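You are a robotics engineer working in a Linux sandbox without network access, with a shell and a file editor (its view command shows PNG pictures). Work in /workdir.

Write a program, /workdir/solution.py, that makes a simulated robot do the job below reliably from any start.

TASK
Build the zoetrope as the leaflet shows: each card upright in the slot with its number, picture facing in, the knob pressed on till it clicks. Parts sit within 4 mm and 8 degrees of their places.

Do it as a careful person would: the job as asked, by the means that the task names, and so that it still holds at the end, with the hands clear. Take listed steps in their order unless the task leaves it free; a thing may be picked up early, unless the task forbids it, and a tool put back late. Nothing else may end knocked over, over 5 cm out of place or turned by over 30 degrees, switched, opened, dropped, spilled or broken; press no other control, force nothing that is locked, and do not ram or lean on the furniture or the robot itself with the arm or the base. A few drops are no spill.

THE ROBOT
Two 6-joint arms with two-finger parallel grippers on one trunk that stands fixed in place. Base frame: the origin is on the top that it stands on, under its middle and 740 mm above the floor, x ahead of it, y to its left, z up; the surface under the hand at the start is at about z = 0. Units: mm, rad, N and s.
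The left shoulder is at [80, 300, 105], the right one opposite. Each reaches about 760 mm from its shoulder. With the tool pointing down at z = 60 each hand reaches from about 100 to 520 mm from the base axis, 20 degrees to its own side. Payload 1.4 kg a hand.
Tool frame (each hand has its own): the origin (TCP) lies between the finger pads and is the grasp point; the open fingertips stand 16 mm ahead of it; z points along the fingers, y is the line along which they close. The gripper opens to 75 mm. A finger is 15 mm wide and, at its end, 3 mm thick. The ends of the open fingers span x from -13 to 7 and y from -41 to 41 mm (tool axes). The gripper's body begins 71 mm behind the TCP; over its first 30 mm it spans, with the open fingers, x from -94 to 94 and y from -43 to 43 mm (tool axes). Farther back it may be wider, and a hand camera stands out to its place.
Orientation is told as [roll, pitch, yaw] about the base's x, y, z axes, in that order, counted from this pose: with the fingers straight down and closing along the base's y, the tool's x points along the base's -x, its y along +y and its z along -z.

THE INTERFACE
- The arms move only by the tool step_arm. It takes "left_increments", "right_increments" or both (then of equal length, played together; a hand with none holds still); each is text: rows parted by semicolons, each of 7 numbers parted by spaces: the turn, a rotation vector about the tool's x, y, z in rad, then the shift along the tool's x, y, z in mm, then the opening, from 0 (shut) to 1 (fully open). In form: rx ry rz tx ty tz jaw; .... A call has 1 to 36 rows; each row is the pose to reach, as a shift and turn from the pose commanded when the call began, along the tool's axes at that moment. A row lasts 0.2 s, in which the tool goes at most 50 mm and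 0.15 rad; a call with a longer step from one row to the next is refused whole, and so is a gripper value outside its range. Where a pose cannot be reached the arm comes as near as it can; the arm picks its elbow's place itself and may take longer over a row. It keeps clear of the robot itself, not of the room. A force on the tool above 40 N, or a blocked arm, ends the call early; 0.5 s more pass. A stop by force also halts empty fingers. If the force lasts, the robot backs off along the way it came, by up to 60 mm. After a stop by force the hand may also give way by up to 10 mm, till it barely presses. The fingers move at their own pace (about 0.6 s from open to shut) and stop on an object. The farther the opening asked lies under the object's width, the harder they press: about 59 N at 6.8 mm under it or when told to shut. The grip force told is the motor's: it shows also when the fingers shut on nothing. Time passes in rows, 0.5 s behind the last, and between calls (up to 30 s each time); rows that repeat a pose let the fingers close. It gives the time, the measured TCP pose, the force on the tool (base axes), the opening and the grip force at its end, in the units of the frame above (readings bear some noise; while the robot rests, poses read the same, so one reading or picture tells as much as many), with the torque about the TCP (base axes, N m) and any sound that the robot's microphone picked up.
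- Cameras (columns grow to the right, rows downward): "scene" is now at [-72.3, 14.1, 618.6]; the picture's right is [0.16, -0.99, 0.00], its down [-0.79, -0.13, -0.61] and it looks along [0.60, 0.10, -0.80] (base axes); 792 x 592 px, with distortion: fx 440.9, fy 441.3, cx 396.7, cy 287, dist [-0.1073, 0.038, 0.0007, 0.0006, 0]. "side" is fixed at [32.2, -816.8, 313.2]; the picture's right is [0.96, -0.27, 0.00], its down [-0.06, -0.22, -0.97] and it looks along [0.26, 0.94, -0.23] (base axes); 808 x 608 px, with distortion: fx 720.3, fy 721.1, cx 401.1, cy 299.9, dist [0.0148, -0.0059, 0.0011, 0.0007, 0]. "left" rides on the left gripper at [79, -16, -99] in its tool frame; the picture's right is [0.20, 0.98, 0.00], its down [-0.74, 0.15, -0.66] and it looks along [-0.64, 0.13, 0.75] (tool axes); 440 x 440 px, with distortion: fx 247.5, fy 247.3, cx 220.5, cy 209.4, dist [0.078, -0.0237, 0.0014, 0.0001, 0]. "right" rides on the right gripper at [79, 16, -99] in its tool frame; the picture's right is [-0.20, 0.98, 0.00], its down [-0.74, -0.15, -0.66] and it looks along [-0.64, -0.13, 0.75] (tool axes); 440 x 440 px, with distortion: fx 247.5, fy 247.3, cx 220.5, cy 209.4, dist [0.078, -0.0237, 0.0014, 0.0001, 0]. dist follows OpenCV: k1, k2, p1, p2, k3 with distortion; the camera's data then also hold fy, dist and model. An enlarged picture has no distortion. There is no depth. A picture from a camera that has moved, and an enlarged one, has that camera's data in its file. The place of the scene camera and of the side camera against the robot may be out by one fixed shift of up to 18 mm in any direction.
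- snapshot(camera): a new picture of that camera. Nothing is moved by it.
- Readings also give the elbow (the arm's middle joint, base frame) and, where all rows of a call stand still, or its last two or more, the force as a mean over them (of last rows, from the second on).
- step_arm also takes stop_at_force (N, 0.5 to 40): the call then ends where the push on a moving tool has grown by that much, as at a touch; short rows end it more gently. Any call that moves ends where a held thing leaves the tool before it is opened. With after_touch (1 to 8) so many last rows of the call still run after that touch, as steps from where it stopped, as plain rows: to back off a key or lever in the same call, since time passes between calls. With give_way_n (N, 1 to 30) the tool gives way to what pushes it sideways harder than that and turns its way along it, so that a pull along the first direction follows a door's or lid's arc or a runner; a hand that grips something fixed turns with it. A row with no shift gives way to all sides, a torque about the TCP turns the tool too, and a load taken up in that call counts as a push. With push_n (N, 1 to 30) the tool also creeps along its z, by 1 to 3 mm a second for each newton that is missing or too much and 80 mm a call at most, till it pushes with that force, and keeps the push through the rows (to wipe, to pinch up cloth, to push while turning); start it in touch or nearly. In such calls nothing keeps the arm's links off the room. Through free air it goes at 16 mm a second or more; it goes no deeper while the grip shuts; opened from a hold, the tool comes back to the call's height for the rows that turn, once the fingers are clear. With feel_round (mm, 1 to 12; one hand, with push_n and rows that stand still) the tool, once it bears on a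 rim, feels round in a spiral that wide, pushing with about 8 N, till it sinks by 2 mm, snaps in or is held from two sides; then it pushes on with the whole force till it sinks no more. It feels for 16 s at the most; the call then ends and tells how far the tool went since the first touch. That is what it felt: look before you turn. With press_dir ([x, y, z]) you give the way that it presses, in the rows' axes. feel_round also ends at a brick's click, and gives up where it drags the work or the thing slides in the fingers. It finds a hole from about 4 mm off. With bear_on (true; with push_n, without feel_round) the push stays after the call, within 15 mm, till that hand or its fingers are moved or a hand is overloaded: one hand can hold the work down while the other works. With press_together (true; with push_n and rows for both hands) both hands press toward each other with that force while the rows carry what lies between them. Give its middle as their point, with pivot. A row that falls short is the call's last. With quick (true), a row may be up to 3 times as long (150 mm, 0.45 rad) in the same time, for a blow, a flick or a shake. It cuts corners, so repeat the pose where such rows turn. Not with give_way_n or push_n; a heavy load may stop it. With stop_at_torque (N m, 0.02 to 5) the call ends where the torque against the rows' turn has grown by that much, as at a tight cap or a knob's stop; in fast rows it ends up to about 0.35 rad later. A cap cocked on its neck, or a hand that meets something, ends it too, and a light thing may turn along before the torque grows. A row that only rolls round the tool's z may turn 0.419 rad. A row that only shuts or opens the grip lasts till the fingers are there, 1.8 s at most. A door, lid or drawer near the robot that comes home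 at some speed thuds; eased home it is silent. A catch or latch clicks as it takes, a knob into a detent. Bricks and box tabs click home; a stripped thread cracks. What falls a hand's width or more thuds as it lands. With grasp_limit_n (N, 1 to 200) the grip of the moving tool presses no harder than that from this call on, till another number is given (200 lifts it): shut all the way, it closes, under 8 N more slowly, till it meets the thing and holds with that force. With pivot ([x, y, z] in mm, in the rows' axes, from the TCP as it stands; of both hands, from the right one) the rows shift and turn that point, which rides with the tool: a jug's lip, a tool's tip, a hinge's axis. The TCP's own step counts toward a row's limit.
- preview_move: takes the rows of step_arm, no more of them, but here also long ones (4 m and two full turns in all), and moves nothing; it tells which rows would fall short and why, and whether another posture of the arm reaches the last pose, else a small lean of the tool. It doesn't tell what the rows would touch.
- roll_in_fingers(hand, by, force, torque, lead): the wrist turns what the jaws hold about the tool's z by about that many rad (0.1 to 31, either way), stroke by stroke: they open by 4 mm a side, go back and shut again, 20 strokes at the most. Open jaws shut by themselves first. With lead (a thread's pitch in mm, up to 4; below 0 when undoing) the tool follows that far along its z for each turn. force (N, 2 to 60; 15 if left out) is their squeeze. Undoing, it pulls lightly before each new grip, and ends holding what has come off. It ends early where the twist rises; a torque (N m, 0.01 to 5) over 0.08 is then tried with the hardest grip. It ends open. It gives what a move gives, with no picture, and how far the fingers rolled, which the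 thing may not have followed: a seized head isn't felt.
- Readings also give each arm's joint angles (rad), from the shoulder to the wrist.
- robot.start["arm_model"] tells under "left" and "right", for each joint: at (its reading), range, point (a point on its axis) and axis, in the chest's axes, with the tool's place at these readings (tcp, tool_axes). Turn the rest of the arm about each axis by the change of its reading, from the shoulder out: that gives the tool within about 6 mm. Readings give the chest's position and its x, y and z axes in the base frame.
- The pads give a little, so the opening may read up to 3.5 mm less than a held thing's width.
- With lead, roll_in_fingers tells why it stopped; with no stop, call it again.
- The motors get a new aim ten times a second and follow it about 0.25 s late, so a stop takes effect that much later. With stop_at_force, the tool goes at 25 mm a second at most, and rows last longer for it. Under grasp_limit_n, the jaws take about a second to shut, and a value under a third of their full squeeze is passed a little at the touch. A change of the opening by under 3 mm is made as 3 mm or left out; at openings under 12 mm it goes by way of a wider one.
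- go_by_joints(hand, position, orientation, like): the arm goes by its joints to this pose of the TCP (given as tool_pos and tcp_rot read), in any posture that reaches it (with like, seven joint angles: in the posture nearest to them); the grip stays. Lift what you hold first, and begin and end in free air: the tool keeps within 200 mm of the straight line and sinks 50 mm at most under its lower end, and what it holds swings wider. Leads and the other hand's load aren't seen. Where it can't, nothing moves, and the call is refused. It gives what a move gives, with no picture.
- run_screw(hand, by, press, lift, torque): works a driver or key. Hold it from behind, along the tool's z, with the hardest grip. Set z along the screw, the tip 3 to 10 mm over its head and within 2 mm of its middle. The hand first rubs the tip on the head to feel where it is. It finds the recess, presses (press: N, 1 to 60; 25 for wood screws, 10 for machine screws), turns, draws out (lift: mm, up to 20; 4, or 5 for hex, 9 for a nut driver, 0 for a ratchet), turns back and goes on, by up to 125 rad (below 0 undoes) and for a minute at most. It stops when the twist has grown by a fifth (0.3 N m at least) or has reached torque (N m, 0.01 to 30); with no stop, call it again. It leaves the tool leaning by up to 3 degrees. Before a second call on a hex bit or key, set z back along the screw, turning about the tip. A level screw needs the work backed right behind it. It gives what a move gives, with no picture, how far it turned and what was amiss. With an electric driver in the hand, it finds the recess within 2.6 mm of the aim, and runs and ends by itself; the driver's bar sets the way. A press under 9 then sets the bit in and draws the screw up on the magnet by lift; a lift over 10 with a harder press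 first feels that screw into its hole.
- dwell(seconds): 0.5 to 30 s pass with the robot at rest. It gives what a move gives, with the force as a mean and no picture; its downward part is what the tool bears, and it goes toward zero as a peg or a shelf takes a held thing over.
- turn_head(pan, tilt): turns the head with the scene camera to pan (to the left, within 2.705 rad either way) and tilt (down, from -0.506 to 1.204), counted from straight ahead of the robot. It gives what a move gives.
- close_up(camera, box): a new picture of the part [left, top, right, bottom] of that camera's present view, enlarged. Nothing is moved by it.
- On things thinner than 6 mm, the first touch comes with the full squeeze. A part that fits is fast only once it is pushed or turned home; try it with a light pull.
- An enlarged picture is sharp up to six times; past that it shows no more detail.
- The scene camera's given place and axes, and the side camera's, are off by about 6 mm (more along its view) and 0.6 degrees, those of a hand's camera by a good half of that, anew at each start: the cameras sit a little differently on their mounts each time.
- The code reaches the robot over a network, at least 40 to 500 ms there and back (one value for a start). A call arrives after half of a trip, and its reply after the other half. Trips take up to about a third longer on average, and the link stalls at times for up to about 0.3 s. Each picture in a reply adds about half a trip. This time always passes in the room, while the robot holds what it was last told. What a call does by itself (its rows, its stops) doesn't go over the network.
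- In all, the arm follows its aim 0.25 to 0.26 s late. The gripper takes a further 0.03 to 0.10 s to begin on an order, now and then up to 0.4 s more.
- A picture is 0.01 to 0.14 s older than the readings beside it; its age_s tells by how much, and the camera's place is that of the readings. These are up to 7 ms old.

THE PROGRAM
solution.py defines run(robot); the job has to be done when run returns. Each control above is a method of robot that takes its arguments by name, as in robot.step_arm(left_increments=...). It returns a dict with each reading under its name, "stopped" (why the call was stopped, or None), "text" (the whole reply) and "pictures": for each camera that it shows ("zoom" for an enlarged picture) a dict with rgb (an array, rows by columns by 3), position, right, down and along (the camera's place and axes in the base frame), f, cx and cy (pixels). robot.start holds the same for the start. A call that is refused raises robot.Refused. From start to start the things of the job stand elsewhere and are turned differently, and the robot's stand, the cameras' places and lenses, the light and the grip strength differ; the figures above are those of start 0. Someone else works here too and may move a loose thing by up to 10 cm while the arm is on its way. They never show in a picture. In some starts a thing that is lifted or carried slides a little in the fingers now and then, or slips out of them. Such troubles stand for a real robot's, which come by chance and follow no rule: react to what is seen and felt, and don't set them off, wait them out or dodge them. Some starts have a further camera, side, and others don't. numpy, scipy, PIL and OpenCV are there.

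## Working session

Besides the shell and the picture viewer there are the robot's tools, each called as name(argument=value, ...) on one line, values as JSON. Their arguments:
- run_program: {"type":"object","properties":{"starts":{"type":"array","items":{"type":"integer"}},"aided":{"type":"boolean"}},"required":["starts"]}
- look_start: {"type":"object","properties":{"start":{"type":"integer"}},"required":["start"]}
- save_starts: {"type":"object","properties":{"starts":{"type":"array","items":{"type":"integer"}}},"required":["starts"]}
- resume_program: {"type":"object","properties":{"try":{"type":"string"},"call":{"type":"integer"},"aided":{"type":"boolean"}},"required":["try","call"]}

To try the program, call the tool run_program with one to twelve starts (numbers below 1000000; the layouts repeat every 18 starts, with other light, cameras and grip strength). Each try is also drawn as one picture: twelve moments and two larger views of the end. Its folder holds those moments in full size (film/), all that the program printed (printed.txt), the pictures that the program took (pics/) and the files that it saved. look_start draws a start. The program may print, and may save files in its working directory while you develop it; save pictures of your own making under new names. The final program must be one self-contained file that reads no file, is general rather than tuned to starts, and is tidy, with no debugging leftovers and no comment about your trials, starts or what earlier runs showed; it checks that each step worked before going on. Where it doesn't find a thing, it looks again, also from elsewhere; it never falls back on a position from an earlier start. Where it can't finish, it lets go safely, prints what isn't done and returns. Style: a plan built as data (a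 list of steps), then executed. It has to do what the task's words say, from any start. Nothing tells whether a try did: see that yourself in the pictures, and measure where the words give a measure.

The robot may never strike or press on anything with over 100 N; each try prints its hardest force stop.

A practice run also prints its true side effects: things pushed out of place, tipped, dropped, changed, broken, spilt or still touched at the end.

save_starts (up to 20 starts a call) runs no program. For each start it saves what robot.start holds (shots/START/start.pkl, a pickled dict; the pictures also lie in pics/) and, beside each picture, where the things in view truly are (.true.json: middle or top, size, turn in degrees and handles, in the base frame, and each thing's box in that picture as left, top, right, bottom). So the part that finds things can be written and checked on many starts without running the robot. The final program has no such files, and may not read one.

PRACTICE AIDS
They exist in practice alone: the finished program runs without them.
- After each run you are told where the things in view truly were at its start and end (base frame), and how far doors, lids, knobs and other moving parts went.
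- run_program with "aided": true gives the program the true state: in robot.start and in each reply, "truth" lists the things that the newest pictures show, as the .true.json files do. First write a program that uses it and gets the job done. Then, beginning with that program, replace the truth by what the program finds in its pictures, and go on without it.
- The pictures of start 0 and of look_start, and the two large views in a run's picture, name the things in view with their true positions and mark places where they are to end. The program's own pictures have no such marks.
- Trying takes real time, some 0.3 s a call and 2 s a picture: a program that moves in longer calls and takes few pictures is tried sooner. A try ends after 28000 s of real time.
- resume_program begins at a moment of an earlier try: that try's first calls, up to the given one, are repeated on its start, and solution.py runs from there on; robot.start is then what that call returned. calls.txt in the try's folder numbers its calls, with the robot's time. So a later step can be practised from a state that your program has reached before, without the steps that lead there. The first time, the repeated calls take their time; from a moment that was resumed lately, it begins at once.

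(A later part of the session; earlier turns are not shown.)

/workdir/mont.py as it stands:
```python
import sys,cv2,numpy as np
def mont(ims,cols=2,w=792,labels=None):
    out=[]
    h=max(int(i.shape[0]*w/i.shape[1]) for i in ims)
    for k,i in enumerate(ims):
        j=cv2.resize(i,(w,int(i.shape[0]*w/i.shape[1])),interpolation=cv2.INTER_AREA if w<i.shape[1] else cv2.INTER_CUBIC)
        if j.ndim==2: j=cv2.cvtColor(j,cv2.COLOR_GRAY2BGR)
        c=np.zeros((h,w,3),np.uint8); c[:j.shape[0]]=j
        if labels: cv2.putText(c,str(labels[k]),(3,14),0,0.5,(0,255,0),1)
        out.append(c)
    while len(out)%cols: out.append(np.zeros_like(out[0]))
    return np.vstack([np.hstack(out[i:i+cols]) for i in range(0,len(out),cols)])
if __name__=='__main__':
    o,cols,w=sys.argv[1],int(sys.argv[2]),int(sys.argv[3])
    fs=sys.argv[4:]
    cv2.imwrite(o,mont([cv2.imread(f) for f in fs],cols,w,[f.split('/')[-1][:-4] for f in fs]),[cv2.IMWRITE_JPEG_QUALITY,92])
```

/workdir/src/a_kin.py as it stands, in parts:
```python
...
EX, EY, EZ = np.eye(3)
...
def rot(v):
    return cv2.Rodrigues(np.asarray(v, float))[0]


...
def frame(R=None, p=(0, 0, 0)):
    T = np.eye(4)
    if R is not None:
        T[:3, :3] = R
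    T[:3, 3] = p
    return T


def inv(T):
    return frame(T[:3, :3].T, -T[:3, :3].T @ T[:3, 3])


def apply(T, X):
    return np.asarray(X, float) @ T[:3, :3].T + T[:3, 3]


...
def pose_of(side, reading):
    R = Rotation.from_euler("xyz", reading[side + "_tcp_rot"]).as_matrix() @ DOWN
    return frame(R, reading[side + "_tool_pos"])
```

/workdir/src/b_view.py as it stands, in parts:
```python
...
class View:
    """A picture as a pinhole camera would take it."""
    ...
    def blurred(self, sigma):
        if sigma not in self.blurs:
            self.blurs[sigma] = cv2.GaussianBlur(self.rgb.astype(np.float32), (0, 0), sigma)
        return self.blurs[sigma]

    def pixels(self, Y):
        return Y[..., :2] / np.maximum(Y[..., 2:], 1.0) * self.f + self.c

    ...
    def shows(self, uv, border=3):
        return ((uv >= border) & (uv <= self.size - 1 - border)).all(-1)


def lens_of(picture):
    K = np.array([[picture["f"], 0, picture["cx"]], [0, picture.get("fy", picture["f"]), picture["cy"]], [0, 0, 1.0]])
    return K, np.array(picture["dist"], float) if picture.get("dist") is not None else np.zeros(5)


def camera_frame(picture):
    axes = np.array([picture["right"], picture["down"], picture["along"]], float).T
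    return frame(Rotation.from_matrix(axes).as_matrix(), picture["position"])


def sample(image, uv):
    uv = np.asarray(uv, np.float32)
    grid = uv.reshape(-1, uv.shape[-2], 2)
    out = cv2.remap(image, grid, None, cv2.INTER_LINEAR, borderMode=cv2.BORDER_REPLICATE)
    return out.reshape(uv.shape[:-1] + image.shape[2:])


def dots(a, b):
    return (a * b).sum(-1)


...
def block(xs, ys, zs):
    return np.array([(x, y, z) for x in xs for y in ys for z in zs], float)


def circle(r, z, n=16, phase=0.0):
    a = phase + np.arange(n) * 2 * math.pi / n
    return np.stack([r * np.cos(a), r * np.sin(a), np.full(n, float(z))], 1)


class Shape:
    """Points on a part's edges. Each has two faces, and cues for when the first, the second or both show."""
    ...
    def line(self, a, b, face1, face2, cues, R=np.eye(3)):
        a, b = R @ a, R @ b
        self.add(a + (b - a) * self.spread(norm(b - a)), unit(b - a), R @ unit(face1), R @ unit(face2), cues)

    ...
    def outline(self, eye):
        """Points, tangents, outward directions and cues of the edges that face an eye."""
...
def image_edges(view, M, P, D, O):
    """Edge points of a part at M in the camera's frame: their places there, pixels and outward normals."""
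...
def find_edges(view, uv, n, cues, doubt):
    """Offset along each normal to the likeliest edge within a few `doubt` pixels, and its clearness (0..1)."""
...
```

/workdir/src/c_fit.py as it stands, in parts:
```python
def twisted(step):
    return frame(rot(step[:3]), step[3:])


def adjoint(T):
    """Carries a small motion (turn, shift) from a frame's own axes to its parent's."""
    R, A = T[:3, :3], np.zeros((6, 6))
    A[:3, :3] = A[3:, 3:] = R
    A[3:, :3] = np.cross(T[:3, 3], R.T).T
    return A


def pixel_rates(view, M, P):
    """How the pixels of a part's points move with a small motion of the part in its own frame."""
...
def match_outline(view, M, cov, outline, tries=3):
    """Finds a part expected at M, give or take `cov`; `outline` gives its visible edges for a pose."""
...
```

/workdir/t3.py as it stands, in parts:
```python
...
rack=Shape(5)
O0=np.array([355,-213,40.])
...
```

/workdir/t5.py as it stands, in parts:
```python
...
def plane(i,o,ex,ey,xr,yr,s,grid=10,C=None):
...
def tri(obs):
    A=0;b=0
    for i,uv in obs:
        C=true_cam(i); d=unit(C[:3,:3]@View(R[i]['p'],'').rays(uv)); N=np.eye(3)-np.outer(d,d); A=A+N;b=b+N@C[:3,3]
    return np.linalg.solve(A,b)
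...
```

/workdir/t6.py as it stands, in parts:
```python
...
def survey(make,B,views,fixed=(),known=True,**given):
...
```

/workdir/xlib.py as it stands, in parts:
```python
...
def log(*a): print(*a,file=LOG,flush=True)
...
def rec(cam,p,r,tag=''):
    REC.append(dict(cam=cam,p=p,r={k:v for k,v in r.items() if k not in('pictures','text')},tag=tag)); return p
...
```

View /workdir/v/a.jpg

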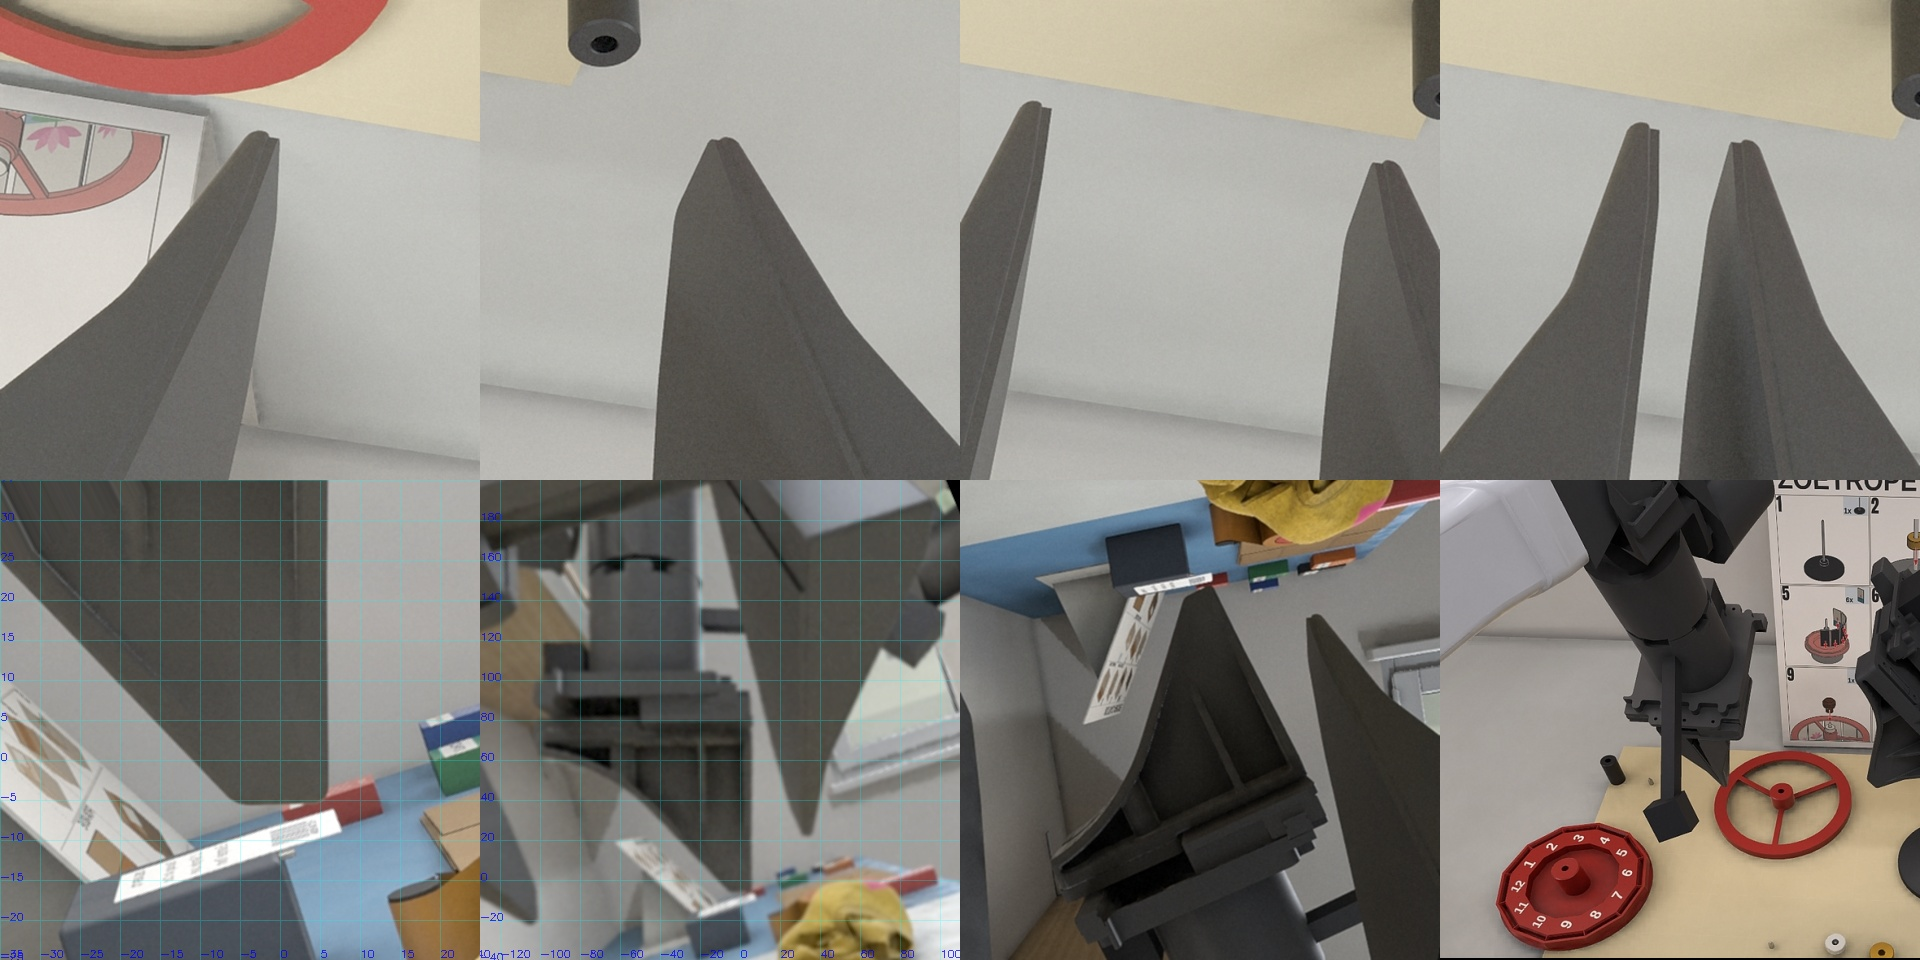

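```bash
cd /workdir; cat > t9.py <<'E'
from t3 import *
def fingers(w,xf=6.3,zt=16,xb=-5.5,xb2=-40,t0=2.8,t1=7.5,z1=-9,t2=20,y0=0,y1=0,dz=0):
    s=Shape(1)
    for sg in(-1,1):
        P=lambda x,y,z:np.array([x,sg*(w/2+y),z])
        o=EY*sg; c=(DARK,DARK,NONE)
        s.line(P(xf-1,y0,zt),P(xb+1,y0,zt),-o,EZ,c)
        s.line(P(xb,y0,zt),P(xb2,y1,-20),-o,[-1,0,1],c)
        s.line(P(xf,t0,15),P(xf,t1,z1),EX,[0,sg,.2],c)
        s.line(P(xf,t1,z1),P(xf,t2,-35),EX,[0,sg,.5],c)
        s.line(P(xf,y0,15),P(xf,y1,-20),EX,-o,c)
        s.pitch=.4; s.line(P(xf,.5,zt+dz),P(xf,2.1,zt+dz),EX,EZ,c); s.pitch=1
    return s
groups=[]
for run in('004_start0','005_start1'):
    R=pickle.load(open(f'runs/{run}/rec.pkl','rb'))
    for side in('left','right'):
        S=[r for r in R if r['cam']==side and r['tag'] in('tip','jawz') and r['r'][side+'_width']>3]
        groups.append([inv(camera_frame(S[0]['p']))@pose_of(side,S[0]['r']),[(View(r['p'],''),r['r'][side+'_width']) for r in S],None])
Ms={'left':[],'right':[]}
for i in range(18):
    d=pickle.load(open(f'shots/{i}/start.pkl','rb'))
    for side in('left','right'):
        p=d['pictures'][side]; groups.append([inv(camera_frame(p))@pose_of(side,d),[(View(p,''),d[side+'_width'])],None]); Ms[side].append(inv(groups[-1][0]))
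for s in Ms: print(np.mean(Ms[s],0).round(4).tolist(),np.std(Ms[s],0).max())
import inspect
d={k:float(p.default)+.001*np.random.rand() for k,p in inspect.signature(fingers).parameters.items() if p.default is not p.empty}; names=list(d); n=len(d)
for it in range(8):
    H=np.eye(n)*.1; g=np.zeros(n); steps=[]
    for G in groups:
        M,views,step=G; A=adjoint(inv(M)); cov=A@np.diag(np.array([.006]*3+[3,3,5])**2)@A.T; Pi=np.linalg.inv(cov)
        if step is None:
            v,w=views[0]; S=fingers(w,**d); step=match_outline(v,M,cov,lambda M:S.outline(inv(M)[:3,3])).step
        rows=[]
        for v,w in views:
            Mn=M@twisted(step); eye=inv(Mn)[:3,3]; e=fingers(w,**d).outline(eye)
            Y,uv,nn=image_edges(v,Mn,*e[:3]); k=v.shows(uv); db=max(1,(1.5*v.f[0]/130)*.6**it)
            off,cl=find_edges(v,uv[k],nn[k],e[3][k],db)
            J=np.einsum("ni,nij->nj",nn[k],pixel_rates(v,Mn,e[0][k]))
            Jd=np.stack([dots(J[:,3:],(fingers(w,**{**d,q:d[q]+1e-5}).outline(eye)[0]-e[0])[k]/1e-5) for q in names],1)
            rows.append((J,Jd,off,cl/(1+(off/(1.5*db))**2)**2*.5/db))
        J,Jd,off,w=[np.concatenate(c) for c in zip(*rows)]
        Ai=np.linalg.inv(J.T@(J*w[:,None])+Pi); Cx=Jd.T@(J*w[:,None]); b=J.T@(w*off)-Pi@step
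        H+=Jd.T@(Jd*w[:,None])-Cx@Ai@Cx.T; g+=Jd.T@(w*off)-Cx@Ai@b
        steps.append((step+Ai@b,Ai@Cx.T,np.median(abs(off))))
    x=np.linalg.solve(H,g)
    for G,(s,K,_) in zip(groups,steps): G[2]=s-K@x
    for k,dx in zip(names,x): d[k]+=dx
print({k:round(float(x),2) for k,x in d.items()},np.sqrt(np.diag(np.linalg.inv(H))),np.array([s[2] for s in steps[:8]]))
E=np.array([adjoint(G[0])@G[2] for G in groups])*[1e3,1e3,1e3,1,1,1]; print(E[:4],E.mean(0),E.std(0))
E
python3 t9.py
```

```text
[[0.2026, -0.7386, -0.6429, 78.8551], [0.9793, 0.1527, 0.1333, -17.0374], [-0.0003, -0.6566, 0.7542, -98.8634], [0.0, 0.0, 0.0, 1.0]] 0.6403081603760995
[[-0.2029, -0.7386, -0.6429, 79.1032], [0.9792, -0.1529, -0.1333, 16.9583], [0.0001, -0.6566, 0.7542, -99.4044], [0.0, 0.0, 0.0, 1.0]] 0.1738638806217334
{'xf': 5.43, 'zt': 16.68, 'xb': -6.71, 'xb2': -39.16, 't0': 3.21, 't1': 7.65, 'z1': -9.82, 't2': 18.14, 'y0': -0.2, 'y1': 1.18, 'dz': 0.67} [0.6 0.6 0.6 0.9 0.1 0.  0.6 0.2 0.  0.  0.1] [0.3 0.4 0.6 0.4 0.1 0.1 0.1 0.1]
[[ 0.  -4.  -1.4  0.3 -2.3 -3.8]
 [ 6.7  3.6 -1.7 -2.  -0.6 -2.1]
 [-5.  -1.6 -5.5  0.4  3.1  2.3]
 [ 5.1 -3.9  2.4  1.2  2.   3.6]] [-0.9 -0.9  0.2 -0.3  0.3 -1.1] [2.4 1.6 2.9 2.  2.1 4.1]
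```

```bash
cd /workdir; cat > t10.py <<'E'
from t6 import *
def board(a=160,b=400):
    s=Shape(10)
    for k in range(4):
        p,q=(a,b) if k%2==0 else (b,a)
        s.line([p,-q,10],[p,q,10],EZ,EX,(GOLD,NONE,NONE),rot(EZ*k*np.pi/2))
        s.line([p,-q,0],[p,q,0],EX,-EZ,(GOLD,NONE,NONE),rot(EZ*k*np.pi/2))
    return s
survey(board,frame(None,[350,30,0]),[48,94,96,100,104,106],known=False)
ims=[plane(48,[0,0,10],-EY,EX,(-500,450),(100,750),1,50),plane(100,[0,0,10],-EY,EX,(-220,-40),(170,290),5),plane(106,[400,300,10],-EY,EX,(-150,30),(10,130),5)]
ims+=[plane(103,[258.5,-177,10],-EY,EZ,(-45,45),(-5,65),8,5),plane(103,[260,-193,10],EX,EZ,(-45,45),(-5,65),8,5),plane(102,[258.5,-177,10],-EY,EZ,(-45,45),(-5,65),8,5)]
cv2.imwrite('v/a.jpg',mont(ims,3,620))
print(tri([(48,(339,60))]+[]) if 0 else '')
R.append(dict(cam='side',p=pickle.load(open('shots/0/start.pkl','rb'))['pictures']['side']))
und=lambda i,uv:cv2.undistortPoints(np.array([[uv]],float),*lens_of(R[i]['p']),P=lens_of(R[i]['p'])[0])[0,0]
print('leaflet TL',tri([(48,und(48,(339,60))),(-1,und(-1,(617,167)))]),'BR',tri([(48,und(48,(547,248))),(-1,und(-1,(695,428)))]))
E
python3 t10.py
```

```text
{'a': 159.09, 'b': 400.23} [351.1  29.2   0. ] [20.1 18.7  3.1  3.2 58.9 33.3]

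leaflet TL [684.1 238.5 264.7] BR [ 537.9 -186.     2.5]
```

View /workdir/v/a.jpg

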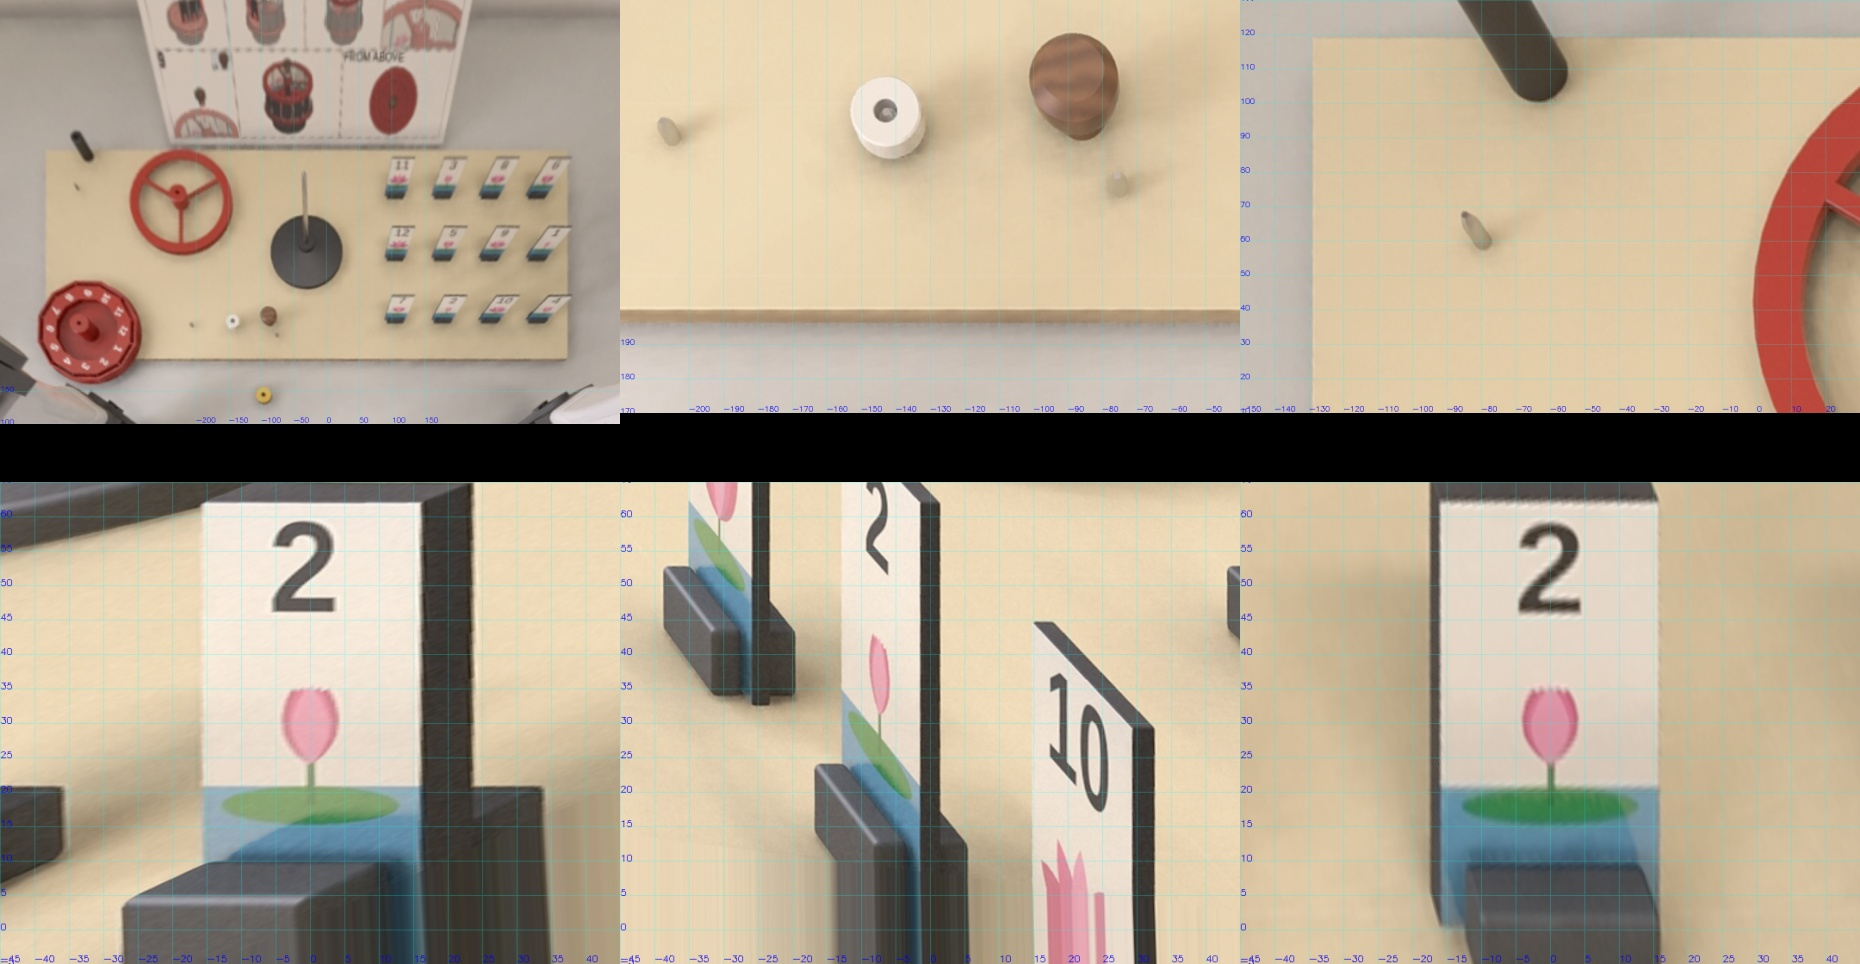

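```bash
cd /workdir; cat > t11.py <<'E'
from t3 import *
import json
np.set_printoptions(precision=2)
S={}
ims=[]
for i in range(18):
    d=pickle.load(open(f'shots/{i}/start.pkl','rb')); p=d['pictures']['scene']; v=View(p,'')
    T=json.load(open(f'shots/{i}/pics/000_scene.true.json'))['things']
    c=np.array([t['centre'] for t in T if t['name']=='picture card']); off=np.r_[c.max(0)[:2]-[450,-105],0]
    C=camera_frame(p);B=frame(None,O0+off);A=adjoint(inv(B)@C); cov=A@np.diag(np.array([.012]*3+[13]*3)**2)@A.T
    m=match_outline(v,inv(C)@B,cov,lambda M:rack.outline(inv(M)[:3,3])); C=B@inv(m.M)
    col=lambda X:sample(v.blurred(0.8),v.pixels(apply(inv(C),np.atleast_2d(X))))
    g=np.median(col(block(np.linspace(0,180,10),np.linspace(-220,220,20),(0,))),0)
    def add(n,X):
        c=np.log((np.median(col(X),0)+4)/(g+4)); S.setdefault(n,[]).append([c[1],c[0]-c[1],c[1]-c[2]])
    add('board',circle(80,10)+[360,30,0]+off); add('stand',circle(35,20)+[360,30,0]+off); add('washer',circle(6.5,26)+[250,140,0]+off)
    add('water',np.vstack([c+[-1.5,s,-18] for s in(-8,0,8)]));add('paper',np.vstack([c+[-1.5,s,11] for s in(-11,11)]))
    for t in T:
        if 'box' not in t or t['tilt']>10: continue
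        if t['name']=='bearing collar': add('collar',circle(8,6)+t['centre'])
        if t['name']=='top ring': add('ring',circle(70,-3)+t['centre'])
        if t['name']=='spacer sleeve': add('sleeve',circle(3,0)+t['centre'])
    print('%.2f'%m.score,g.round(),'%.1f'%v.grain,end=' | ')
    l=np.log((v.blurred(0.8)+4)/(g+4)); ims.append(np.clip(np.stack([(l[...,2]-l[...,0])*500,(l[...,1]-l[...,2])*400,(l[...,0]-l[...,1])*300],-1),0,255).astype(np.uint8))
print()
for n,s in S.items(): print(n,np.min(s,0),np.median(s,0),np.max(s,0))
print(np.array(S['collar']).T)
cv2.imwrite('v/a.jpg',mont([ims[i] for i in(2,3,4,9,11,12)],3,600))
E
python3 t11.py
```

```text
0.70 [172. 161. 153.] 0.5 | 0.64 [171. 168. 166.] 0.5 | 0.63 [187. 181. 161.] 0.6 | 0.66 [193. 185. 170.] 0.8 | 0.56 [167. 174. 168.] 1.1 | 0.73 [180. 173. 157.] 0.4 | 0.72 [160. 153. 138.] 0.7 | 0.66 [171. 172. 164.] 0.5 | 0.72 [212. 200. 188.] 0.6 | 0.66 [209. 202. 199.] 1.0 | 0.59 [183. 179. 174.] 0.6 | 0.63 [188. 176. 155.] 0.8 | 0.65 [198. 194. 180.] 0.7 | 0.59 [196. 189. 159.] 0.9 | 0.62 [183. 185. 183.] 1.0 | 0.72 [152. 146. 137.] 0.6 | 0.61 [194. 182. 168.] 0.9 | 0.55 [164. 164. 160.] 1.1 | 
board [-0.06  0.07  0.12] [0.05 0.08 0.2 ] [0.09 0.09 0.22]
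stand [-1.29 -0.01 -0.11] [-1.21  0.01 -0.03] [-1.1   0.03 -0.  ]
washer [ 0.08  0.01 -0.03] [0.16 0.03 0.04] [0.22 0.05 0.07]
water [-0.9  -0.47 -0.12] [-0.81 -0.42 -0.04] [-0.61 -0.35  0.  ]
paper [-0.11  0.04 -0.01] [-0.04  0.05  0.08] [0.11 0.06 0.1 ]
collar [-0.86  0.01  0.62] [-0.11  0.23  0.78] [0.17 0.31 0.95]
sleeve [-1.87  0.07  0.08] [-1.63  0.11  0.2 ] [-1.47  0.15  0.3 ]
ring [-1.49  0.87  0.08] [-1.35  1.14  0.17] [-1.14  1.21  0.21]
[[-0.12  0.04 -0.86 -0.58  0.06  0.12 -0.06  0.17 -0.57 -0.25 -0.55 -0.16 -0.09 -0.11  0.03]
 [ 0.23  0.23  0.25  0.31  0.21  0.2   0.22  0.01  0.26  0.25  0.23  0.2   0.26  0.24  0.24]
 [ 0.83  0.76  0.83  0.95  0.78  0.8   0.76  0.62  0.84  0.85  0.68  0.77  0.82  0.78  0.78]]
```

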